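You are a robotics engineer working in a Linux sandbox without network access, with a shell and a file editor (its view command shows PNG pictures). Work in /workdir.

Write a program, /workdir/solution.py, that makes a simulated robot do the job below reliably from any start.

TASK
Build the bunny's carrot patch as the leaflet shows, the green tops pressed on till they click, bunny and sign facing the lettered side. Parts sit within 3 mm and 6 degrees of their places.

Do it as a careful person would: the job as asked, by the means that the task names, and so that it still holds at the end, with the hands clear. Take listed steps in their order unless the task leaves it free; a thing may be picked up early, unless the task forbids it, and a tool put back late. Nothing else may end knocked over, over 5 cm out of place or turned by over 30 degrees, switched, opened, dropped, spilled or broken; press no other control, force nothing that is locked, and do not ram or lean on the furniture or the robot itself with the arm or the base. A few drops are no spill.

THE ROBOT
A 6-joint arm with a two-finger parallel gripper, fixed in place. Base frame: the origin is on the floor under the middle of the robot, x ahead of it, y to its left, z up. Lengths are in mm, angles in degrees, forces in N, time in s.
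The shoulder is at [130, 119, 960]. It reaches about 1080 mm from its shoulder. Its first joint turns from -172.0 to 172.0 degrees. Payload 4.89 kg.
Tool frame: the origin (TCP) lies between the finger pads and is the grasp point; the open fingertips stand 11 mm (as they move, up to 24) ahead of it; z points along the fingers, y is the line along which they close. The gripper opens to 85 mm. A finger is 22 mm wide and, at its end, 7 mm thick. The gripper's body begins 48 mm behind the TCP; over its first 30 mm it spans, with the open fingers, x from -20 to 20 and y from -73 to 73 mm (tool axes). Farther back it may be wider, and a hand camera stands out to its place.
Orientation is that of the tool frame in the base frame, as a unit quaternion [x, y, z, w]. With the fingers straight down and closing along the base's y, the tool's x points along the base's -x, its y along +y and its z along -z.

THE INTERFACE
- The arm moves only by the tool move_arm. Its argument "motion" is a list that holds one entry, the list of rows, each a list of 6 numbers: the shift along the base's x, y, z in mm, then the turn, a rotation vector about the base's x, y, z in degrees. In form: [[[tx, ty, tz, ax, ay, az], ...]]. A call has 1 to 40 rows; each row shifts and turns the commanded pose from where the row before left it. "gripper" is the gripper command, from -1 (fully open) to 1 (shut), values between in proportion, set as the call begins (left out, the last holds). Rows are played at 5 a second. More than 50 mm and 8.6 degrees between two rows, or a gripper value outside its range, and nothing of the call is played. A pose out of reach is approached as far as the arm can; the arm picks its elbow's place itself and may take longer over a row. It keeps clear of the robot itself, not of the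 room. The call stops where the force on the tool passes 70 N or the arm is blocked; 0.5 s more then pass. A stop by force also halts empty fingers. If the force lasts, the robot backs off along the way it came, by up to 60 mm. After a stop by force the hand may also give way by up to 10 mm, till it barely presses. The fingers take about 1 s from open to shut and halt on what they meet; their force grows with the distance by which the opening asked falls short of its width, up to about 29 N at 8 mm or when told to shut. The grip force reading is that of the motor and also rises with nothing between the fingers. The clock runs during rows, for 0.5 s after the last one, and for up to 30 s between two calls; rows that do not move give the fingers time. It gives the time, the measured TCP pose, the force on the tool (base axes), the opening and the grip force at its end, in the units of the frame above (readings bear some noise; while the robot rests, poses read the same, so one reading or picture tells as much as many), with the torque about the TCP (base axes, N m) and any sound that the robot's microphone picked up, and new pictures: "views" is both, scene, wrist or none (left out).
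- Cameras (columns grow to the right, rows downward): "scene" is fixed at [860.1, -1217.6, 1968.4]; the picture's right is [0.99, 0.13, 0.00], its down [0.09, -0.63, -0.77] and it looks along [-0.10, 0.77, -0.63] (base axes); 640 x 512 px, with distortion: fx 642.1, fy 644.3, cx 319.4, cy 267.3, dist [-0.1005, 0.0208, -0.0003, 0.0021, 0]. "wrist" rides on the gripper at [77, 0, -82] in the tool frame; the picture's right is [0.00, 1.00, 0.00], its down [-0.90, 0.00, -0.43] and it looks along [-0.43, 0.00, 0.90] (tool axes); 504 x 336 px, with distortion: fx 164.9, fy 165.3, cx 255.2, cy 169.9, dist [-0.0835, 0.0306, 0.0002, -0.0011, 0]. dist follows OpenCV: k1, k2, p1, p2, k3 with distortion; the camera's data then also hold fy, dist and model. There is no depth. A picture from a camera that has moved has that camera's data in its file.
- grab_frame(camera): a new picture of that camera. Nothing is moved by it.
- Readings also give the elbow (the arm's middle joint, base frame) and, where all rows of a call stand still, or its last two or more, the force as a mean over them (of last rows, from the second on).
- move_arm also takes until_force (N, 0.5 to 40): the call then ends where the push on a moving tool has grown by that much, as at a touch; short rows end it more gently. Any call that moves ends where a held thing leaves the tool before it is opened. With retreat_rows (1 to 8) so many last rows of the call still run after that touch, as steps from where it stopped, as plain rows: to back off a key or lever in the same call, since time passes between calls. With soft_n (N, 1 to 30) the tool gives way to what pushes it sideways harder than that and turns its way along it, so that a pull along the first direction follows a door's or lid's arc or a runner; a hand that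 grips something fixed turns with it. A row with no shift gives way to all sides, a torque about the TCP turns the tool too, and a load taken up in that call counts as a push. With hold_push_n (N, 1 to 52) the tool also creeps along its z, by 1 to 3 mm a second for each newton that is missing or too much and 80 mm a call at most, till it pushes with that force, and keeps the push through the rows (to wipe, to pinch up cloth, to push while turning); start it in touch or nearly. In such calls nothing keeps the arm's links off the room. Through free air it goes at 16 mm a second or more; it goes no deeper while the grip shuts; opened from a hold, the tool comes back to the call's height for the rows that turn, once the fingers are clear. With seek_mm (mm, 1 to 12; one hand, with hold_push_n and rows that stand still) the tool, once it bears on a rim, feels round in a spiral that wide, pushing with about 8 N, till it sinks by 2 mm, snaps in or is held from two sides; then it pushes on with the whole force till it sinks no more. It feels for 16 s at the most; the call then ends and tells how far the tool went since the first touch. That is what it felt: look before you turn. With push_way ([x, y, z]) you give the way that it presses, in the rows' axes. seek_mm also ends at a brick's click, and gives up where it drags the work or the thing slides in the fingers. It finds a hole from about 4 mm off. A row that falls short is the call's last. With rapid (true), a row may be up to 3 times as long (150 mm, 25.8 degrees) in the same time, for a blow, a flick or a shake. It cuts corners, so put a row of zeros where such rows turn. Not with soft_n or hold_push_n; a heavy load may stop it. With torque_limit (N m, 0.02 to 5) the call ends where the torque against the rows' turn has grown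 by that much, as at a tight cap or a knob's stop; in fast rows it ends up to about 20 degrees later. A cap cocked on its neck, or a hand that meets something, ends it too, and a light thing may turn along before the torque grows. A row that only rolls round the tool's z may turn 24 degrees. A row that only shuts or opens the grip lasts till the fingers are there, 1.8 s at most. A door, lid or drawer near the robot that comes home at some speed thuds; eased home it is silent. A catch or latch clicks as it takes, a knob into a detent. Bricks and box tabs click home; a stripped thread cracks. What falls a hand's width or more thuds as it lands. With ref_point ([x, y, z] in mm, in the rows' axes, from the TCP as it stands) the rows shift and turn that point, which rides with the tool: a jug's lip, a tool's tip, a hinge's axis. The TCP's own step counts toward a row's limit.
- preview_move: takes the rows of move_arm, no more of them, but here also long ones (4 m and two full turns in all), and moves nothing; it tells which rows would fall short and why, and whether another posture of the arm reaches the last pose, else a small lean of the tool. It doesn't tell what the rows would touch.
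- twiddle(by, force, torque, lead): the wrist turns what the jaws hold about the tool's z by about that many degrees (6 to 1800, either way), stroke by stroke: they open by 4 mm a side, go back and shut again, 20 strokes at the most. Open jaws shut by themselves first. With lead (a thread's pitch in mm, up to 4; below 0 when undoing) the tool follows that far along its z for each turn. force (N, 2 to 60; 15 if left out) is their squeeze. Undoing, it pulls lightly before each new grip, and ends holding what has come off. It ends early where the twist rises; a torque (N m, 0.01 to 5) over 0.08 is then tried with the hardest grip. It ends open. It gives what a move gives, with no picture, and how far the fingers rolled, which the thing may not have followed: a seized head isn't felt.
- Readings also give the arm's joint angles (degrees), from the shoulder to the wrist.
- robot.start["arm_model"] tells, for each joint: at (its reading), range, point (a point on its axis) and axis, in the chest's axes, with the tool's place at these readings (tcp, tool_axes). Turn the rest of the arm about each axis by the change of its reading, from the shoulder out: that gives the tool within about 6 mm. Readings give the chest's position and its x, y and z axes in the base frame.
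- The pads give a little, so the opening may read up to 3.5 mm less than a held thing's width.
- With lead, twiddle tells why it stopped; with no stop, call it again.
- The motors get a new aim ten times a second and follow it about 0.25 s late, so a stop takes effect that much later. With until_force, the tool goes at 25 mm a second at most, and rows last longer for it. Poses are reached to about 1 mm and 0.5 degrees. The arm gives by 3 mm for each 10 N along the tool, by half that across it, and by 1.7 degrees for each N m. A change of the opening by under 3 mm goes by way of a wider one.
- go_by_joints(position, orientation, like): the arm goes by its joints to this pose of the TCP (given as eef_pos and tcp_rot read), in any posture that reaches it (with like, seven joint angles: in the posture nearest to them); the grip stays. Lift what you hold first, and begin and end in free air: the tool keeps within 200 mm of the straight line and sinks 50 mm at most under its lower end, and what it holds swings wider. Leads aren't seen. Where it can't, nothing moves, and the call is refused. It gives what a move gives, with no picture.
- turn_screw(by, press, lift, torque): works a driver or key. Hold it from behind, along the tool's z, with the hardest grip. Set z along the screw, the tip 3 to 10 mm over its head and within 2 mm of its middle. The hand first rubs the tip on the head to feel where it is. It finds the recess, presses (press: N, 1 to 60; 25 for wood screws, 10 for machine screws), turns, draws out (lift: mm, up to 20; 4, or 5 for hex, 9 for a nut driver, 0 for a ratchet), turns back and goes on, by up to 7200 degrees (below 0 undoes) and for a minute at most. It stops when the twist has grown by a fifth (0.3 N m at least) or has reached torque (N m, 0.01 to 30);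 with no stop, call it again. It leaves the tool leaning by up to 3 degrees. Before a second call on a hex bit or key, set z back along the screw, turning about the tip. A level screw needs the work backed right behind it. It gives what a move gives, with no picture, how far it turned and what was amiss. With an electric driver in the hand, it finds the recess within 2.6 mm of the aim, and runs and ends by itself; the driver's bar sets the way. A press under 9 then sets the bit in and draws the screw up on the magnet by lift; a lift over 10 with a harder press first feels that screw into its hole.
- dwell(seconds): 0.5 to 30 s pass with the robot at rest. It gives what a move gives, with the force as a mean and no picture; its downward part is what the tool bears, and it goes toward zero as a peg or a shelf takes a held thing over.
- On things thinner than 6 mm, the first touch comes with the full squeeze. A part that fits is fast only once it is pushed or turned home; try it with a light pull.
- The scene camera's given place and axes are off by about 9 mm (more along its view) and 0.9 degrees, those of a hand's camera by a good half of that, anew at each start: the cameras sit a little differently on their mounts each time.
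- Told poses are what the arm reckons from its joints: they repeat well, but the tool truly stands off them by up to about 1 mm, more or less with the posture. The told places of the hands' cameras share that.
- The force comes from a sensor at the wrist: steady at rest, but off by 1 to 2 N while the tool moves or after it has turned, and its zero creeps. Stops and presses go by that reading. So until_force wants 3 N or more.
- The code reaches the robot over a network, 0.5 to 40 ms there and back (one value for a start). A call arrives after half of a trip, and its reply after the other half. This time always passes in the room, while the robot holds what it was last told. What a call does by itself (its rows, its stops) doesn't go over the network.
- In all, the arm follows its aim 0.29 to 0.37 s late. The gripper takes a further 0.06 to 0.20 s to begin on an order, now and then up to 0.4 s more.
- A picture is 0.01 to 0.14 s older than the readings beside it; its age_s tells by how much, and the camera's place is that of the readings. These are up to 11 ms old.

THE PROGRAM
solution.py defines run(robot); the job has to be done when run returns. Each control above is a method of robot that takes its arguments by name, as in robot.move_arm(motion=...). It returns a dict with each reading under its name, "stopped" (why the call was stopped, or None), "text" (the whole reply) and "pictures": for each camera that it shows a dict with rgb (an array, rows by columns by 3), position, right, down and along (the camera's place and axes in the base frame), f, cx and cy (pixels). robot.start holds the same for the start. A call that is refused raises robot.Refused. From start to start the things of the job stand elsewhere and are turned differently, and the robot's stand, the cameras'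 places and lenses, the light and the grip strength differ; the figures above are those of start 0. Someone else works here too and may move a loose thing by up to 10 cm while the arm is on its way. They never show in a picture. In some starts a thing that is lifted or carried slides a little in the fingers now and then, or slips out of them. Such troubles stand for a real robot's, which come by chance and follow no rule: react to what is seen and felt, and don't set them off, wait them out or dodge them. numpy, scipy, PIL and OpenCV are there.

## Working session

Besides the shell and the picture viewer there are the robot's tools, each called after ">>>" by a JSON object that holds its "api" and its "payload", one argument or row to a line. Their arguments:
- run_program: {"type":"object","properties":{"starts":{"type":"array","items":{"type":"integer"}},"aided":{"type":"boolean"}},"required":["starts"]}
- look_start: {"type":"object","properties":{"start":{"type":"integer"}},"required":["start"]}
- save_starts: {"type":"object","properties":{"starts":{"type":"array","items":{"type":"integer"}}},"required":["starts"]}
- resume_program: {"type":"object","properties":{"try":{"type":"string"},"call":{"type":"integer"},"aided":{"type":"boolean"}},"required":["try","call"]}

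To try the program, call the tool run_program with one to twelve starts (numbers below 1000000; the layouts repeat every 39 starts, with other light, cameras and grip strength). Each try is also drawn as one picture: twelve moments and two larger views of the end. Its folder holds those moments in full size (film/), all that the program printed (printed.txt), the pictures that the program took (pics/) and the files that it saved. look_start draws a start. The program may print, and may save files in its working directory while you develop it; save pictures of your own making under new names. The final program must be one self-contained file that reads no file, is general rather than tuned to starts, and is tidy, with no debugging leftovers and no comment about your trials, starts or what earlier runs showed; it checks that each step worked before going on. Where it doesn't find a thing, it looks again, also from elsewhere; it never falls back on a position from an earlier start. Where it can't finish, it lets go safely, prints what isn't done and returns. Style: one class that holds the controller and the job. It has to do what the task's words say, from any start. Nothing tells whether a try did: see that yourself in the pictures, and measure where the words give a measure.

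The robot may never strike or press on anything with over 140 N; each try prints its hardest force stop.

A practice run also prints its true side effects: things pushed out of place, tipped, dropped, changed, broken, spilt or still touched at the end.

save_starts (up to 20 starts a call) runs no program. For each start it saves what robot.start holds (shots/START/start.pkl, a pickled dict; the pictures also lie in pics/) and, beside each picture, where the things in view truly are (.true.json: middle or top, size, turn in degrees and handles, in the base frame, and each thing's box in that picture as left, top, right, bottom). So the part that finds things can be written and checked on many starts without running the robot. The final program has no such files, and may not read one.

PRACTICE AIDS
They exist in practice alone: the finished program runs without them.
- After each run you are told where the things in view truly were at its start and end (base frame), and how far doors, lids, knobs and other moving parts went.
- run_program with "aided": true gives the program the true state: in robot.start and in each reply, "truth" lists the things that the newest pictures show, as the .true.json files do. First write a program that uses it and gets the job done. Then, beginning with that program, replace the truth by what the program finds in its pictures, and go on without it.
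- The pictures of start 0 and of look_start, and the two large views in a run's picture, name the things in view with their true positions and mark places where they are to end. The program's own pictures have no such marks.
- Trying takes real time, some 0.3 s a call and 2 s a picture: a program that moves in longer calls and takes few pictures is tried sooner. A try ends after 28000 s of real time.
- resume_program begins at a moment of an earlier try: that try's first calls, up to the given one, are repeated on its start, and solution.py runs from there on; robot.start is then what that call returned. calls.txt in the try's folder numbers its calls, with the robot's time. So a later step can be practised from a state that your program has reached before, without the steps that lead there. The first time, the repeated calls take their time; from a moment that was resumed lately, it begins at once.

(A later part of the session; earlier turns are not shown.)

```bash
cd /workdir; cat src/40_arm.py src/50_survey.py
```

```text
    # ------------------------------------------------------------------ the arm

    @staticmethod
    def joints_for(tool):
        """Turn, shoulder, elbow, pitch, side lean and roll for a tool pose, and the reach to spare."""
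        axis = tool[:3, 2]
        wrist = tool[:3, 3] - HAND * axis - SHOULDER
        turn = np.arctan2(wrist[1], wrist[0]) - np.arcsin(OFFSET / max(np.hypot(*wrist[:2]), OFFSET))
        out, left = np.array([np.cos(turn), np.sin(turn), 0]), np.array([-np.sin(turn), np.cos(turn), 0])
        back = np.cross(left, axis)
        back /= np.linalg.norm(back)
        u, v = (wrist + WRIST * back) @ out, wrist[2] + WRIST * back[2]
        span = np.hypot(u, v)
        elbow = np.arccos(np.clip((span ** 2 - UPPER_ARM ** 2 - FOREARM ** 2) / (2 * UPPER_ARM * FOREARM), -1, 1))
        shoulder = np.arctan2(v, u) + np.arctan2(FOREARM * np.sin(elbow), UPPER_ARM + FOREARM * np.cos(elbow))
        roll = np.arctan2(np.cross(back, tool[:3, 0]) @ axis, back @ tool[:3, 0])
        angles = turn, shoulder, elbow, np.arctan2(axis @ out, -axis[2]), np.arcsin(axis @ left), roll
        return np.degrees(angles), UPPER_ARM + FOREARM - span

    @staticmethod
    def arm_at(joints):
        """The tool pose at these joints, and points along the wrist and forearm."""
        turn, shoulder, elbow, pitch, side, roll = np.radians(joints)
        out, left = np.array([np.cos(turn), np.sin(turn), 0]), np.array([-np.sin(turn), np.cos(turn), 0])
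        up = np.array([0, 0, 1.0])
        knee = SHOULDER + UPPER_ARM * (np.cos(shoulder) * out + np.sin(shoulder) * up)
        end = knee + FOREARM * (np.cos(shoulder - elbow) * out + np.sin(shoulder - elbow) * up)
        axis = np.cos(side) * (np.sin(pitch) * out - np.cos(pitch) * up) + np.sin(side) * left
        back = -np.cos(pitch) * out - np.sin(pitch) * up
        wrist = end + OFFSET * left - WRIST * back
        across = np.cos(roll) * back + np.sin(roll) * np.cross(axis, back)
        tool = np.eye(4)
        tool[:3] = np.c_[across, np.cross(axis, across), axis, wrist + HAND * axis]
        links = [end + part * (knee - end) for part in (0.1, 0.2, 0.3)]
        links += [end + part * left for part in (-25, 15, 55, 95, OFFSET)]
        links += [wrist + part * back for part in (0, 50, 125)] + [wrist + part * axis for part in (-25, 40, 75)]
        return tool, np.array(links)

    def reachable(self, tool):
        """Whether the arm takes this pose with its joints in range and clear of its own stand."""
        (turn, _, elbow, pitch, side, roll), room = self.joints_for(tool)
        near = min(np.linalg.norm((self.apply(tool, (0, 0, -back)) - SHOULDER)[:2]) for back in (0, HAND))
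        return room >= SPARE_REACH and near > LEAST_RADIUS and pitch > -55 and \
            bool(np.all(np.abs([turn, elbow, side, roll]) < (98, 150, 65, 168)))

    def hand_spheres(self, width):
        """Spheres (x, y, z, radius) in the tool frame that cover the hand and its camera."""
        y, tip = width / 2, self.finger_tip(width)
        shut = np.radians(47 * (1 - width / 85) - 7)
        spheres = [(80, 0, -98, 32), (50, 0, -115, 30), (0, 0, -68, 24), (0, 0, -100, 43), (0, 0, -130, 46)]
        pad = ((y, tip), (y + 7.5, tip), (y + 11, tip - 6), (y + 14, tip - 13), (y + 14, tip - 22),
               (y + 15, tip - 32), (y, tip - 12), (y, tip - 25))
        outer = np.linspace((y + 25.5, tip - 51), (30.6 + 31.7 * np.cos(shut), 31.7 * np.sin(shut) - 83.5), 6)
        inner = np.linspace((y + 7.5, tip - 44), (13, -77.5), 5)
        for side in (-1, 1):
            spheres += [(x, side * u, z, 0) for u, z in pad for x in (-11, -5.5, 0, 5.5, 11)]
            spheres += [(x, side * u, z, 8) for u, z in outer for x in (-7.5, 7.5)]
            spheres += [(x, side * u, z, 7) for u, z in inner for x in (-14, 0, 14)]
        return np.array(spheres, float)

    def clearance(self, tools, width, load=None, things=None):
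        """The least gap between the arm, with its load (kind, pose in the hand), and the table and things."""
        spheres = self.hand_spheres(width)
        points, radii = [], []
        for tool in tools:
            links = self.arm_at(self.joints_for(tool)[0])[1]
            points += [self.apply(tool, spheres[:, :3]), links]
            radii += [spheres[:, 3], np.full(len(links), LINK_RADIUS)]
        points, radii = np.vstack(points), np.concatenate(radii)
        gap = np.min(points[:, 2] - radii) - self.table
        if load is not None:
            edges = self.shapes[load[0]].edges
            body = np.vstack([self.apply(tool @ load[1], edges[::len(edges) // 120 + 1, :3]) for tool in tools])
            points, radii = np.vstack([points, body]), np.r_[radii, np.zeros(len(body))]
        return min(gap, self.gaps(points, radii, self.others() if things is None else things).min())

    def others(self, *skipped):
        """The known things that are neither in the hand nor among the skipped ones."""
        return [thing for thing in self.things if thing.in_hand is None and thing not in skipped]

    def gaps(self, points, radii, things):
        """For each sphere, the gap to the nearest of the things; below 0 where it is inside."""
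        gaps = np.full(len(points), 200.0)
        for thing in things:
            for block in self.shapes[thing.kind].blocks:
                gaps = np.minimum(gaps, self.block_gaps(points, thing.pose, block) - radii)
        return gaps

    @staticmethod
    def block_gaps(points, pose, block):
        def distance(a, b):
            return np.hypot(np.maximum(a, 0), np.maximum(b, 0)) + np.minimum(np.maximum(a, b), 0)

        frame, half, corner = pose @ block[0], *block[1:]
        x, y, z = (np.abs((points - frame[:3, 3]) @ frame[:3, :3]) - half).T
        return distance(distance(x, y) - corner, z)

    def within_reach(self, tool):
        """The pose, drawn in towards the base as far as the arm's length asks."""
        tool = tool.copy()
        inward = np.r_[SHOULDER[:2] - tool[:2, 3], 0]
        for _ in range(4):
            lack = SPARE_REACH + 0.5 - self.joints_for(tool)[1]
            if lack > 0:
                tool[:3, 3] += 1.1 * lack * inward / np.linalg.norm(inward)
        return tool

    def drawn_back(self, tool):
        return self.within_reach(tool @ self.pose(z=-DRAW_BACK))

    def column(self, tool, load=None, draw_back=0.0):
        """Poses from this one up, till hand and load are above all the parts; the hand first draws back so far."""
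        points = self.hand_spheres(40)
        lowest = np.min(self.apply(tool, points[:, :3])[:, 2] - points[:, 3])
        if load is not None:
            lowest = min(lowest, self.apply(tool @ load[1], self.shapes[load[0]].edges[:, :3])[:, 2].min())
        rise = max(self.table + ABOVE_PARTS - lowest, 0.0)
        poses = []
        for way in (0, 6, 12, 20, 30, DRAW_BACK, 56, 72, 90, 110, 135):
            back = min(way, draw_back)
            poses.append(self.pose(z=way - back) @ tool @ self.pose(z=-back))
            if poses[-1][2, 3] >= tool[2, 3] + rise:
                break
        poses[-1] = self.pose(z=tool[2, 3] + rise - poses[-1][2, 3]) @ poses[-1]
        return [self.within_reach(pose) for pose in poses]

    def sweep(self, stops):
        """Tool poses one row apart along which the joints run evenly from stop to stop."""
        poses = []
        for start, goal in zip(stops, stops[1:]):
            first, last = self.joints_for(start)[0], self.joints_for(goal)[0]
            fine = [self.arm_at(first + part * (last - first))[0] for part in np.linspace(0, 1, 9)]
            steps = np.array([self.row(a, b) for a, b in zip(fine, fine[1:])])
            size = np.maximum(np.linalg.norm(steps[:, :3], axis=1) / ROW_SHIFT,
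                              np.linalg.norm(steps[:, 3:], axis=1) / ROW_TURN)
            count = int(np.ceil(1.05 * 8 * size.max() + 1e-6))
            poses += [self.arm_at(first + k / count * (last - first))[0] for k in range(1, count)] + [goal]
        return poses

    def route(self, start, goal, width, load=None):
        """A free way between two poses above the parts; a higher and nearer one if need be."""
        wanted = min(25.0, self.clearance([start, goal], width, load) - 1.0)
        best, best_gap = None, 2.0
        detours = [()] + [((rise, draw),) for rise, draw in ((30, 0), (40, 60), (90, 60), (120, 140), (200, 220))]
        for detour in detours:
            stops = [start]
            for rise, draw in detour:
                for tool in (start, goal):
                    inward = SHOULDER[:2] - tool[:2, 3]
                    radius = np.linalg.norm(inward)
                    shift = inward / radius * np.clip(radius - 380, 0, draw)
                    stops.append(self.within_reach(self.pose(*shift, rise) @ tool))
            poses = self.sweep(stops + [goal])
            gap = self.clearance(poses, width, load)
            if gap >= wanted:
                return poses
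            if gap > best_gap:
                best, best_gap = poses, gap
        return best

    # ------------------------------------------------------------------ moving

    def tool(self):
        tool = np.eye(4)
        tool[:3, :3] = Rotation.from_quat(self.reply['tcp_rot']).as_matrix()
        tool[:3, 3] = self.reply['eef_pos']
        return tool

    def load(self):
        return None if self.held is None else (self.held.kind, self.held.in_hand)

    @staticmethod
    def row(start, goal):
        turn = Rotation.from_matrix(goal[:3, :3] @ start[:3, :3].T).as_rotvec(degrees=True)
        return np.r_[goal[:3, 3] - start[:3, 3], turn]

    def play(self, rows, **options):
        """Plays the rows and keeps the commanded pose, which the tool meets within the arm's dead band."""
        try:
            self.reply = self.robot.move_arm(motion=[[[float(v) for v in row] for row in rows]], **options)
        except self.robot.Refused as refusal:
            raise Trouble(f'a move was refused: {refusal}') from refusal
        self.clicked |= any(word in str(self.reply.get('heard')) for word in ('snap', 'click'))
        tool, command = self.tool(), self.command.copy()
        for row in rows:
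            command[:3, :3] = self.twist(turn=row[3:])[:3, :3] @ command[:3, :3]
            command[:3, 3] += row[:3]
        if self.reply['stopped']:
            command[2, 3] = tool[2, 3]
        lag = self.untwist(np.linalg.inv(tool) @ command)
        lag = np.clip(lag, -DEAD_BAND, DEAD_BAND) * np.all(np.abs(lag) < 4 * DEAD_BAND)
        self.command = tool @ self.twist(lag[:3], lag[3:])
        if self.held is not None and self.reply['width'] < 0.4 * self.held.grasp.width:
            thing, self.held = self.held, None
            thing.pose, thing.in_hand = tool @ thing.in_hand, None
            raise Missing(thing)
        return self.reply['stopped']

    def follow(self, poses, step=ROW_SHIFT, **options):
        """Moves through the poses. Gives the reason if the arm stopped on the way."""
        poses = list(poses)
        while poses:
            rows, last = [], self.command
            while poses and len(rows) < 39:
                row = self.row(last, poses[0])
                count = int(max(1, np.ceil(np.linalg.norm(row[:3]) / step), np.ceil(np.linalg.norm(row[3:]) / ROW_TURN)))
                taken = min(count, 39 - len(rows))
                rows += [row / count] * taken
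                if taken == count:
                    last = poses.pop(0)
            if self.play(rows + [np.zeros(6)], **options):
                return self.reply['stopped']
        return None

    def way_to(self, goal):
        """Poses that lead up from here and above the parts to a pose that is above them too."""
        way_up = self.column(self.command, self.load())
        poses = self.route(way_up[-1], goal, self.reply['width'], self.load())
        return None if poses is None else way_up[1:-1:2] + way_up[-1:] + poses

    def go(self, poses, step=ROW_SHIFT, slack=6.0):
        if self.follow(poses, step):
            raise Trouble('the arm stopped on its way: ' + str(self.reply['stopped']))
        if np.linalg.norm(self.row(self.tool(), poses[-1])) > slack:
            raise Trouble('the arm fell short of its aim')

    def travel(self, goal):
        poses = self.way_to(goal)
        if poses is None:
            raise Trouble('there is no free way for the arm')
        self.go(poses)

    def set_width(self, width):
        self.play([np.zeros(6)], gripper=float(np.clip(1 - 2 * width / 85, -1, 1)))

    def look(self):
        return self.make_view(self.robot.grab_frame(camera='wrist'))
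    # ------------------------------------------------------------------ the survey

    def new_thing(self, kind, pose=np.eye(4), holder=None, depth=0.0):
        thing = Record(kind=kind, pose=pose.copy(), holder=holder, depth=depth, in_hand=None, noted=None, grasp=None,
                       seats=[], lost=False, front_known=SYMMETRY.get(kind) != 360)
        self.things.append(thing)
        return thing

    def forget(self, thing):
        self.things = [other for other in self.things if other is not thing and other.holder is not thing]

    def bearing(self, point):
        return float(np.degrees(np.arctan2(point[1] - SHOULDER[1], point[0] - SHOULDER[0])))

    def view_from_above(self, bearing, radius):
        self.travel(self.pose(SHOULDER[0], 0, self.table + 360, bearing) @ self.twist((radius, 0, 0), (0, -12, 0)) @ DOWN)
        return self.look()

    def viewpoint(self, target, heading, slope, distance):
        """A tool pose above the parts whose camera sees the target along a heading, sloped from upright."""
        tool = self.pose(*target, heading) @ self.twist(turn=(0, 15 - slope, 0)) @ DOWN
        sight = np.array([-np.sin(np.radians(15)), 0, np.cos(np.radians(15))])
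        tool = tool @ self.pose(*(-distance * sight - self.mount[:3, 3]))
        return self.column(self.within_reach(tool), self.load())[-1]

    def view_of(self, target, headings, slope=15.0, distance=270.0):
        """A picture of the target along the first heading that the arm can take, if any."""
        for heading, farther in itertools.product(headings, (0, 50, 110)):
            tool = self.viewpoint(target, heading, slope, distance + farther)
            if self.reachable(tool) and self.clearance([tool], self.reply['width'], self.load()) > 22:
                poses = self.way_to(tool)
                if poses is not None:
                    self.go(poses, slack=np.inf)
                    return self.look()
        return None

    def fit(self, views, thing, spread, pivot=np.eye(4)):
        """Coarse search and least squares on the thing's edges, round its estimate."""
        self.align(views, thing, spread, pivot, 600)
        return self.refine(views, thing, spread, pivot)

    def nearest(self, views, thing, count):
        """The views that show the thing largest."""
        points = self.apply(thing.pose, self.shapes[thing.kind].probes[0][2])
        sizes = [self.in_sight(view, points, [thing] + self.riders(thing)).mean() /
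                 np.linalg.norm(self.eye(view)[:3, 3] - points[0]) for view in views]
        return [views[k] for k in np.argsort(sizes)[::-1][:count]]

    def locate(self, views, thing, centre, radius, yaws, screens=()):
        """Finds a thing that stands on the table: by its colours first, then by its edges."""
        before, best, best_merit = thing.pose, None, 0.0
        reach = self.shapes[thing.kind].high[0]
        spread = (4, 4, 0, 0, 0, 0 if thing.kind == 'carrot' else float(np.clip(250 / reach, 2, 14)))
        found = self.candidates(views, thing, centre, radius, yaws, screens)
        if found and self.riders(thing) and np.ptp(yaws) > 180:
            found += [(found[0][0], pose) for pose in self.turns(found[0][1], 90)[1:]]
        for score, pose in found:
            self.shift(thing, pose)
            if score < 0.3 or self.overlaps(thing):
                continue
            near = self.nearest(views, thing, 3)
            support = self.fit(near, thing, spread).support
            riding = [self.backing(near, rider) for rider in self.riders(thing)]
            merit = score + support + (3 * np.mean(riding) if riding else 0)
            if support > 0.35 and merit > best_merit:
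                best, best_merit = thing.pose, merit
        self.shift(thing, before if best is None else best)
        return best is not None

    def backing(self, views, thing):
        """How well the pictures bear out a part at its estimate, by edges and by colour."""
        before, masks = thing.pose, [self.open_area(view, ()) for view in views]
        support = self.refine(views, thing, (0.5, 0.5, 0.3, 0.3, 0.1, 0.3)).support
        self.shift(thing, before)
        return support + 0.5 * self.colour_score(views, masks, self.shapes[thing.kind].probes, before[None])[0]

    def overlaps(self, thing):
        """Whether the thing's foot would lie inside another thing."""
        foot = self.apply(thing.pose, [(0, 0, 10)])
        return self.gaps(foot, 0, self.others(thing, *self.riders(thing)))[0] < 3

    def find_bed_and_leaflet(self):
        """Looks over the table from high up, from more places till both show."""
        tool = self.tool()
        self.follow([self.pose(z=max(0.0, self.table + 330 - tool[2, 3])) @ tool])
        bearings = (35, 0, -35) if self.bearing(tool[:3, 3]) > 0 else (-35, 0, 35)
        for extra, radius in ((bearings, 470), ((15, -18, -55), 530), ((-80, 65), 470)):
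            self.overview += [self.view_from_above(bearing, radius) for bearing in extra]
            self.learn_green(self.overview)
            self.things = []
            for kind, yaws in (('bed', range(0, 180, 12)), ('leaflet', range(-168, 0, 6))):
                screens, thing = list(self.things), self.new_thing(kind)
                found = self.candidates(self.overview, thing, (450, 0), 750, yaws, screens)
                if not found or found[0][0] < 0.55:
                    break
                thing.pose = found[0][1]
            else:
                self.bed, self.leaflet = self.things
                return
        raise Trouble('the bed or the leaflet is not to be seen')

    def calibrate(self):
        """Finds the hand camera's true mount, and the bed, from views all round the bed."""
        bed, views, poses = self.bed, [], []
        middle = self.apply(bed.pose, (0, 0, BED_TOP))
        for turn, slope in ((-140, 15), (-70, 35), (0, 45), (0, 0), (70, 35), (140, 15)):
            headings = self.bearing(middle) + turn * np.array([1, 0.8, 0.6])
            views.append(self.view_of(middle, headings, slope, 250))
        views = [view for view in views if view is not None]
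        if len(views) < 3:
            raise Trouble('the bed can not be seen from enough sides')
        self.solve_mount(views)
        self.overview += views

    def solve_mount(self, views):
        bed, corners = self.bed, self.box(-100, 100, -66, 66, 0, POST_TOP)
        for reach in (16, 5):
            start, seen = bed.pose, []
            for view in views:
                bed.pose = start
                self.align([view], bed, (reach, reach, reach, 0, 0, reach / 4), tries=3000)
                support = self.fit([view], bed, (3, 3, 3, 1, 1, 1)).support
                seen.append((view, support, self.apply(np.linalg.inv(self.eye(view)) @ bed.pose, corners)))
            off = self.untwist(np.linalg.inv(self.told_mount) @ self.mount)

            def misses(x):
                mount, pose = self.mount @ self.twist(x[:3], x[3:6]), start @ self.pose(*x[6:])
                gaps = [support ** 2 * (self.apply(view.tool @ mount, points) - self.apply(pose, corners))
                        for view, support, points in seen]
                return np.r_[np.ravel(gaps), (off + x[:6]) / MOUNT_SPREAD, (pose[2, 3] - TABLE) / 4]

            x = least_squares(misses, np.zeros(10), loss='soft_l1', f_scale=0.7).x
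            self.mount, bed.pose = self.mount @ self.twist(x[:3], x[3:6]), start @ self.pose(*x[6:])
            if self.hole_darkness(views, bed.pose @ self.pose(yaw=180)) > self.hole_darkness(views, bed.pose):
                bed.pose = bed.pose @ self.pose(yaw=180)
        for _ in range(3):
            fit = self.refine(views, bed, (2, 2, 2, 0, 0, 1), mount_spread=MOUNT_SPREAD, reaches=(2, 1.5, 1.2, 1.2))
        if fit.support < 0.5:
            raise Trouble('the pictures of the bed do not agree')
        self.table = bed.pose[2, 3]
        self.leaflet.pose[2, 3] = self.table

    def hole_darkness(self, views, pose):
        """How much darker the bed's holes are than their mirror places; the three round ones are in front."""
        holes = np.array([(x + u, y + v, BED_TOP) for x, y in CARROT_HOLES + (BUNNY_HOLE,)
                          for u, v in ((0, 0), (6, 0), (-6, 0), (0, 6), (0, -6))])
        return -np.mean([self.sample(view.log, self.project(view, self.apply(pose, holes))) for view in views])

    def find_holders(self):
        """Finds the two holders with the parts in them, and places the leaflet more exactly."""
        self.fit(self.nearest(self.overview, self.leaflet, 4), self.leaflet, (16, 16, 0, 0, 0, 3))
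        self.rack, self.tray = self.new_thing('rack'), self.new_thing('tray')
        for y, kind in RACK_SLOTS:
            self.new_thing(kind, self.pose(0, y, HOLDER_FLOOR), self.rack, RACK_TOP - HOLDER_FLOOR)
        for x, y in TRAY_PEGS:
            self.new_thing('top', self.pose(x, y, TRAY_TOP), self.tray, PEG_LENGTH)
        self.new_thing('sign', self.pose(*TRAY_SIGN, HOLDER_FLOOR), self.tray, TRAY_TOP - HOLDER_FLOOR)
        for holder in (self.tray, self.rack):
            for bearing in (None, -55, 55, -20, 20):
                if bearing is not None:
                    self.overview.append(self.view_from_above(bearing, 560))
                if self.locate(self.overview, holder, (450, 0), 750, range(0, 360, 12)):
                    break
            else:
                raise Trouble('a parts holder is not to be seen')

    def find_loose_parts(self):
        """Finds the carrots and the bunny, which stand or lie anywhere round the bed and the holders."""
        missing, middle = ['carrot'] * 3 + ['bunny'], self.tray.pose[:3, 3]
        bearing = self.bearing(middle)
        rounds = ((((-90, 120), 0), ((130, 90), 30), ((130, -130), -30), ((-70, -170), 0)),
                  (((0, 0), 90), ((0, 0), -90), ((220, 0), 0), ((0, 300), 0)), (((0, 520), 0), ((0, -300), 40)))
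        for places in rounds:
            for (x, y), turn in places:
                target = self.apply(self.pose(*middle, bearing), (x, y, 40))
                view = self.view_of(target, bearing + np.array([turn, 0, -40, 40]), 15, 300)
                self.overview += [view] if view is not None else []
            for kind in list(missing):
                screens, thing = list(self.things), self.new_thing(kind)
                yaws = (0,) if kind == 'carrot' else range(0, 180, 20)
                if self.locate(self.overview, thing, self.bed.pose[:3, 3], 800, yaws, screens):
                    missing.remove(kind)
                else:
                    self.forget(thing)
            if not missing:
                return
        for kind in missing:
            thing = self.new_thing(kind, self.tray.pose)
            if not self.spot(self.overview, thing, self.fallen_poses(self.overview, thing, middle, 500)):
                self.search(thing)
```

```bash
cd /workdir; cat src/60_plan.py src/70_track.py
```

```text
    # ------------------------------------------------------------------ choosing a grasp and a place

    def new_grasp(self, tool, width, cost, firm=False, skew=0, least_gap=LEAST_GAP, play=TAKING_PLAY, slack=3.5):
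        """A tool pose in the part's frame. A firm grasp has the pads on flat faces; a skewed one turns the part."""
        return Record(tool=self.pose(yaw=skew) @ tool, in_hand=np.linalg.inv(tool), width=width, cost=cost, firm=firm,
                      opening=width + play + abs(skew) / 2, least_gap=least_gap, slack=slack)

    def grasps(self, thing, pose):
        """The ways to hold a part at this pose, the best first."""
        grasps, stands_free = [], thing.holder is None and self.tilt_of(pose) < 5
        for (x, z, yaws, width, cost), lean in itertools.product(HOLDS[thing.kind], LEANS):
            skews = SKEWS if stands_free and thing.kind == 'bunny' and width < 15 else (0,)
            for yaw, skew in itertools.product(yaws, skews):
                tool = self.pose(x, 0, z, yaw) @ self.twist(turn=(0, lean, 0)) @ DOWN @ self.pose(z=-PAD_AHEAD)
                grasps.append(self.new_grasp(tool, width, cost + abs(lean) / 4 + 1.5 * abs(skew), width < 15, skew))
        up = pose[2, :3] * (thing.kind in ROUND, 1, 0)
        if np.linalg.norm(up) > 0.5:
            up /= np.linalg.norm(up)
            across = np.array([0, 0, 1.0]) if 'fence' in thing.kind else np.cross(up, (0, 0, 1))
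            for (x, z, width, dip, cost), lean, side in itertools.product(SIDE_HOLDS[thing.kind], SIDE_LEANS, (1, -1)):
                frame, slope = self.pose(x, 0, z), np.tan(np.radians(abs(lean)))
                frame[:3, :3] = np.c_[np.cross(side * across, up), side * across, up]
                corner = np.sign(lean) * (min(dip / slope, 22) - dip * slope) / 2, 0, -dip
                pad = self.pose(np.sign(lean) * 11, 0, -self.finger_tip(width))
                grasps.append(self.new_grasp(frame @ self.twist(corner, (0, lean, 0)) @ DOWN @ pad, width,
                                             cost + abs(abs(lean) - 46) / 10, least_gap=-0.5))
        return sorted(grasps, key=lambda entry: entry.cost)

    def way_cost(self, thing, pose, tool, in_hand, grasp, opening, depth):
        """How awkward it is for the hand to come to the part at this pose, or to leave it, laden or empty."""
        if tool[2, 2] > -0.25 or not self.reachable(tool) or not self.reachable(self.pose(z=depth + 12) @ tool):
            return np.inf
        others, load = self.others(thing), (thing.kind, in_hand)
        if any(self.clearance([tool], width, None, others) < grasp.least_gap for width in (opening, grasp.width)):
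            return np.inf
        laden, empty = self.column(tool, load), self.column(tool, None, DRAW_BACK)
        if not all(self.reachable(step) for step in laden + empty):
            return np.inf
        gap = self.clearance(laden + empty, opening, None, others)
        drawn_in = [step for step in laden if not np.allclose(step[:2, 3], tool[:2, 3])]
        if drawn_in:
            gap = min(gap, self.clearance(drawn_in, opening, load, others))
        itself = [Record(kind=thing.kind, pose=pose)]
        if gap < grasp.least_gap or self.clearance(empty[1:], opening, None, itself) < 1:
            return np.inf
        roll = abs(self.joints_for(tool)[0][5])
        tried = sum(np.linalg.norm(self.row(tool, failed) / np.repeat((12, 20), 3)) < 1 for failed in self.failed_poses)
        return max(0.0, 12 + grasp.least_gap - gap) ** 2 / 6 + 0.3 * len(drawn_in) + roll / 200 + \
            max(0, roll - 150) / 3 + 14 * tried

    def take_cost(self, thing, pose, grasp):
        tool = pose @ grasp.tool
        return grasp.cost + self.way_cost(thing, pose, tool, grasp.in_hand, grasp, grasp.opening, thing.depth)

    @staticmethod
    def seat_pose(seat, place):
        return place.pose if seat.holder is None else seat.holder.pose @ place.pose

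    def place_cost(self, thing, in_hand, grasp, seat, place):
        pose = self.pose(z=place.short) @ self.seat_pose(seat, place)
        return place.short + self.way_cost(thing, pose, pose @ np.linalg.inv(in_hand), in_hand, grasp,
                                           grasp.width + LEAVING_PLAY, seat.depth - place.short)

    def best_place(self, thing, in_hand, grasp, seat, known=None):
        """The easiest of the seat's places for the part so held, and its cost."""
        known, costs = {} if known is None else known, []
        for place in seat.places:
            key = place.short, *(self.seat_pose(seat, place) @ np.linalg.inv(in_hand)).round(2).ravel()
            if key not in known:
                known[key] = self.place_cost(thing, in_hand, grasp, seat, place)
            costs.append(known[key])
        return seat.places[int(np.argmin(costs))], min(costs)

    def plan(self, thing, seat):
        """The best grasp with which the part can be both taken and set on the seat, and its cost."""
        best, best_cost, known = None, MOST_COST, {}
        for grasp in self.grasps(thing, thing.pose):
            if grasp.cost >= best_cost:
                break
            cost = self.take_cost(thing, thing.pose, grasp)
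            if cost < best_cost:
                cost += self.best_place(thing, grasp.in_hand, grasp, seat, known)[1]
            if cost < best_cost:
                best, best_cost = grasp, cost
        return best, best_cost

    @staticmethod
    def new_seat(holder, poses, depth=0.0, shorts=(0,)):
        """Where a part is to stand: its poses in the holder's frame, and how deep it goes in there.

        Where the hand can't follow it all the way, the part is let go so much short and slides home.
        """
        return Record(holder=holder, depth=depth, places=[Record(pose=pose, short=short) for pose in poses
                                                          for short in shorts])

    def turns(self, pose, step):
        return [pose @ self.pose(yaw=yaw) for yaw in range(0, 360, step)]

    def steps(self):
        """The leaflet's steps in their order: the kind of part, and its seat."""
        def in_bed(kind, x, y, yaw=0, shorts=(0,)):
            rim, depth = (POST_TOP, POST_TOP - BED_TOP) if 'fence' in kind else (BED_TOP, HOLE_DEPTH)
            poses = self.turns(self.pose(x, y, rim - depth, yaw), SYMMETRY[kind])
            return kind, self.new_seat(self.bed, poses, depth, shorts)

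        yield in_bed('long fence', 0, 66)
        yield in_bed('short fence', -100, 0, 90)
        yield in_bed('short fence', 100, 0, 90)
        yield in_bed('sign', *SIGN_HOLE)
        yield in_bed('bunny', *BUNNY_HOLE)
        for hole in CARROT_HOLES:
            yield in_bed('carrot', *hole)
        for carrot in [thing for thing in self.riders(self.bed) if thing.kind == 'carrot']:
            pose = self.pose(z=CARROT_SHOULDER, yaw=self.yaw_of(self.bed.pose) - self.yaw_of(carrot.pose))
            yield 'top', self.new_seat(carrot, self.turns(pose, 18), PEG_LENGTH)
        yield in_bed('long fence', 0, -66, shorts=range(0, 41, 5))

    def bare(self, thing, spots):
        """Which of the spots have the table's green all round them in the overview, wide enough for the part."""
        poses = np.array([self.pose(*spot) for spot in spots])
        masks = [self.open_area(view, self.others(thing)) for view in self.overview]
        ring = self.lathe(((25, 0), (45 + 0.7 * self.shapes[thing.kind].high[0], 0)), 8)
        green = np.min([self.colour_score(self.overview, masks, [('table', 1.0, points)], poses)
                        for points in ring.reshape(2, 8, 3).transpose(1, 0, 2)], 0)
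        return green > 0.55 * green.max()

    def free_spots(self, thing, count):
        """Places on the bare table, well within reach, with the most room round them."""
        spots = self.grid(range(150, 900, 25), range(-850, 851, 25), (self.table,))
        radius = np.linalg.norm(spots[:, :2] - SHOULDER[:2], axis=1)
        spots = spots[(radius > 380) & (radius < 820)]
        room = self.gaps(spots + (0, 0, 10), 0, self.others(thing))
        way = np.linalg.norm(spots - self.bed.pose[:3, 3], axis=1) + np.linalg.norm(spots - thing.pose[:3, 3], axis=1)
        merit = np.where(self.bare(thing, spots) & (room > 40), np.minimum(room, 110) - 0.1 * way, -np.inf)
        chosen = []
        while len(chosen) < count and np.isfinite(merit.max()):
            chosen.append(spots[np.argmax(merit)])
            merit[np.linalg.norm(spots - chosen[-1], axis=1) < 100] = -np.inf
        return [self.pose(*spot) for spot in chosen]

    def has_room(self, thing, pose, holder=None):
        points = self.apply(pose, self.shapes[thing.kind].edges[::4, :3])
        return self.gaps(points, 0, self.others(thing, holder)).min() > 10

    def rests(self, thing, goals):
        """Seats where a part can be set down to be taken in a better way for its goals, the most helpful first."""
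        def seats(holder, poses, depth=0.0):
            frame = np.eye(4) if holder is None else holder.pose
            poses = [pose for pose in poses if self.has_room(thing, frame @ pose, holder)]
            return [self.new_seat(holder, poses, depth)] if poses else []

        spots, onward = self.free_spots(thing, 4), []
        if thing.kind == 'sign':
            onward += seats(self.tray, self.turns(self.pose(*TRAY_SIGN, HOLDER_FLOOR), 180), TRAY_TOP - HOLDER_FLOOR)
        for spot in spots * (thing.kind != 'sign' or thing is self.held):
            onward += seats(None, self.turns(spot, 30))
        if 'fence' in thing.kind:
            half = self.shapes[thing.kind].high[0]
            ends = [self.twist((-26.1 * side, 0, half), (0, 90 * side, 0)) for side in (1, -1)]
            slots = [turned for y, _ in RACK_SLOTS for x in (-25, 25)
                     for turned in self.turns(self.pose(x, y, HOLDER_FLOOR), 180)]
            onward += seats(self.rack, [slot @ end for slot in slots for end in ends], RACK_TOP - HOLDER_FLOOR)
        yield from onward
        up = (self.command @ thing.in_hand if thing is self.held else thing.pose)[2, :3]
        lying = max(self.stances(thing.kind)[1:], key=lambda stance: stance[2, :3] @ up)
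        helpful = [grasp for grasp in self.grasps(thing, lying) if (lying @ grasp.tool)[2, 2] < -0.5 and grasp.cost < 5 and
                   any(self.best_place(thing, grasp.in_hand, grasp, goal)[1] < 15 for goal in goals + onward[::-1])]
        for spot in spots:
            poses = [pose @ lying for pose in self.turns(spot, 30)]
            yield from seats(None, [pose for pose in poses if any(self.take_cost(thing, pose, grasp) < 40 for grasp in helpful)])

    def stances(self, kind):
        """How a part rests on a flat ground at the origin: upright, then on its sides."""
        shape, stances = self.shapes[kind], [np.eye(4)]
        pitch = {'carrot': 85.1, 'top': 85.0}.get(kind, 90.0)
        for yaw in {'carrot': range(0, 360, 15), 'top': range(18, 360, 72)}.get(kind, (0, 180)):
            pose = self.twist(turn=(pitch, 0, 0)) @ self.pose(z=-shape.high[2] / 2, yaw=yaw)
            stances.append(self.pose(z=-self.apply(pose, shape.edges[:, :3])[:, 2].min()) @ pose)
        return stances

    # ------------------------------------------------------------------ keeping track of things

    def base_of(self, thing):
        return thing if thing.holder is None else self.base_of(thing.holder)

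    def middle(self, thing):
        """The frame in the middle of a thing, in its own axes."""
        return self.pose(z=self.shapes[thing.kind].high[2] / 2)

    def level_frame(self, thing):
        """The frame in the middle of a thing that has the axes of the base."""
        frame = self.middle(thing)
        frame[:3, :3] = thing.pose[:3, :3].T
        return frame

    def apart(self, thing, first, second):
        """How far the thing's edges move, at the most, between two poses."""
        points = self.shapes[thing.kind].edges[:, :3]
        return np.linalg.norm(self.apply(first, points) - self.apply(second, points), axis=1).max()

    def refit(self, views, thing, near, wide, pivot=np.eye(4)):
        """Fits a thing close to its estimate, or farther off if the pictures clearly speak for that."""
        def restore(pose, in_hand):
            self.shift(thing, pose)
            thing.in_hand = in_hand

        before = thing.pose, thing.in_hand
        stayed = self.refine(views, thing, near, pivot, reaches=(1.5, 1.5, 1.2, 1.2))
        close = thing.pose, thing.in_hand
        restore(*before)
        self.align(views, thing, wide, pivot)
        moved = self.refine(views, thing, np.maximum(near, 0.4 * np.array(wide)), pivot, reaches=(2, 1.5, 1.2, 1.2))
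        if moved.support > stayed.support + 0.05:
            return moved
        restore(*close)
        return stayed

    def confirm(self, views, thing, near, wide, pivot=np.eye(4)):
        """Fits the thing round its estimate; it is missing if the pictures don't bear that out."""
        before = thing.pose
        fit = self.refit(views, thing, near, wide, pivot)
        if fit.amount < 20 or fit.support < 0.35:
            self.shift(thing, before)
            if fit.amount >= 20 and thing not in self.excused:
                raise Missing(thing)

    def track(self, views, thing):
        """Brings the estimates of a thing, and of what it stands in, up to date."""
        base = self.base_of(thing)
        reach = np.linalg.norm(np.ptp(self.apply(base.pose, self.shapes[base.kind].edges[:, :3]), axis=0)[:2]) / 2
        turn = 0.0 if base.kind == 'carrot' and self.tilt_of(base.pose) < 10 else 45 / reach
        self.confirm(views, base, (0.8, 0.8, 0.3, 0, 0, turn), (5, 5, 0, 0, 0, 4 * turn), self.level_frame(base))
        if thing is not base:
            turn, lean = {'carrot': 0, 'top': 2}.get(thing.kind, 0.5), 2.5 if thing.kind == 'sign' else 0.3
            self.confirm(views, thing, (0.7, 0.7, 0.2, lean, 0.1, turn), (2.5, 2.5, 0, 2 * lean, 0, 3 * turn))

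    def watch(self, view):
        """Checks that the things round the hand still stand where they did."""
        for thing in self.others(self.leaflet, *self.excused):
            if thing.holder is None and np.linalg.norm(thing.pose[:2, 3] - view.tool[:2, 3]) < 280:
                before = thing.pose
                fit = self.refine([view], thing, (2, 2, 0.5, 0, 0, 1), self.level_frame(thing), reaches=(3, 1.5))
                self.shift(thing, before)
                if fit.amount > 40 and fit.support < 0.3:
                    raise Missing(thing)

    def expect_held(self, view):
        """Takes the held part's edges from its shape. Seen edge-on, only those across the picture tell much."""
        thing = self.held
        edges = thing.noted = self.own_edges(view, thing)
        telling = (np.abs(self.edge_geometry(view, thing, edges)[2][:, 1]) > 0.8) | (not thing.grasp.firm)
        if thing.grasp.firm:
            edges[:, 15] *= np.where(telling, 2.0, 0.1)
        return telling

    def note_held(self, view):
        """Notes where the edges of the part just taken show, so that later pictures can be compared with this one."""
        thing = self.held
        telling = self.expect_held(view)
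        if not thing.grasp.firm:
            self.refine([view], thing, (0.5, 0.3, 0.2, 1, 1, 0), self.pad_frame(view.tool))
        points, uv, normal, rate, _ = self.edge_geometry(view, thing, thing.noted)
        miss, strength = self.find_edges(view, uv, normal, thing.noted[:, 12:15], 2.5 if thing.grasp.firm else 1.2)
        seen = telling & (strength > 0.3) & self.in_sight(view, points, [thing])
        shift = np.einsum('nij,nj->ni', np.linalg.pinv(rate), (seen * miss)[:, None] * normal)
        thing.noted[:, :3] += shift @ self.pose_in(view, thing)[:3, :3]

    def pad_frame(self, tool):
        """The frame, on the held part, about which it slides and turns between the pads."""
        pads = np.linalg.inv(self.held.in_hand) @ self.pose(z=PAD_AHEAD)
        pads[:3, :3] = (tool @ self.held.in_hand)[:3, :3].T @ self.upright(tool)
        return pads

    def track_held(self, view):
        """Follows the held part as it slides or turns in the fingers, and tells whether it has."""
        thing, before = self.held, self.held.in_hand
        free = np.array([1, 0.4, 1, 0.05, 1, 0.05] if thing.grasp.firm else [1, 1, 1, 1, 1, 0.3])
        pads = self.pad_frame(view.tool)
        fit = self.refit([view], thing, free * (0.3, 0.2, 0.4, 1, 1, 1), free * (1.5, 0.5, 9, 7, 7, 7), pads)
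        if fit.support < 0.55:
            best = fit.support + 0.1, thing.in_hand, thing.noted
            for x, z, turn in itertools.product((0, -6, 6), range(0, -36, -7), range(-28, 29, 7)):
                thing.in_hand = before
                self.nudge(thing, np.array([x, 0, z, 0, turn, 0.0]), pads)
                self.expect_held(view)
                pivot = self.pad_frame(view.tool)
                self.align([view], thing, free * (3.5, 0, 4, 4, 4, 0), pivot, 300)
                slid = self.refine([view], thing, free * (2, 0.3, 3, 3, 3, 1), pivot, reaches=(2, 1.2))
                merit = slid.support * min(1.0, slid.amount / max(0.6 * fit.amount, 10)) - (abs(x) + abs(turn) - z) / 800
                if merit > best[0]:
                    best = merit, thing.in_hand, thing.noted
            _, thing.in_hand, thing.noted = best
        return self.apart(thing, before, thing.in_hand) > 2

    @staticmethod
    def upright(tool):
        """Axes with y along the line on which the fingers close and z as near upright as may be."""
        x = np.cross(tool[:3, 1], (0, 0, 1))
        x /= np.linalg.norm(x)
        return np.c_[x, tool[:3, 1], np.cross(x, tool[:3, 1])]

    def front_shown(self, views, thing):
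        """From -1 to 1: whether the pictures show the sign's writing or the bunny's belly on its -y side."""
        votes, amount = 0.0, 0.3
        for view in views:
            sight = self.apply(np.linalg.inv(thing.pose), self.eye(view)[:3, 3]) - (0, 0, 80)
            distance = np.linalg.norm(sight)
            if abs(sight[1]) < 0.3 * distance or distance > 480:
                continue
            y = (np.sign(sight[1]) * self.shapes[thing.kind].high[1],)
            if thing.kind == 'bunny':
                mark, tint = self.grid((-4, 4), y, (42, 48, 54)), np.array([-0.6, 1.0, 2.8])
                ground = np.vstack([self.grid((-6, 6), y, (20, 72)), self.grid((-18, 18), y, (50,))])
            else:
                mark, tint = self.grid(range(-15, 16, 6), y, (109, 112, 118, 121)), np.array([0.9, -2.0, -2.4])
                ground = self.grid((-26, 26), y, (108, 115, 122))
            mark, ground = self.apply(thing.pose, mark), self.apply(thing.pose, ground)
            if self.in_sight(view, np.vstack([mark, ground]), [thing]).all():
                hues = self.hues(view)
                step = self.sample(hues, self.project(view, mark)).mean(0) - \
                    self.sample(hues, self.project(view, ground)).mean(0)
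                weight = abs(sight[1]) / distance * (300 / distance) ** 2
                votes -= np.sign(sight[1]) * weight * np.clip(3 * (step @ tint - 0.5), -1, 1)
                amount += weight
        return votes / amount

    def find_front(self, thing):
        """Looks at the part's faces and, if they tell, turns its estimate so that -y is its front."""
        middle, views = self.apply(thing.pose, (0, 0, 80)), []
        for side, slope in ((1, 45), (-1, 45), (1, 30), (-1, 30)):
            way = side * thing.pose[:3, 1]
            if abs(way[2]) > 0.6:
                heading, slope = self.bearing(middle) + side * slope, 15
            else:
                heading = np.degrees(np.arctan2(way[1], way[0]))
            view = self.view_of(middle, heading + np.array([0, 25, -25, 45, -45]), slope, 230)
            if view is not None:
                views.append(view)
                self.track([view], thing)
            vote = self.front_shown(views, thing)
            if abs(vote) > 0.5:
                break
        if vote < 0:
            thing.pose = thing.pose @ self.pose(yaw=180)
        thing.front_known = abs(vote) > 0.2
```

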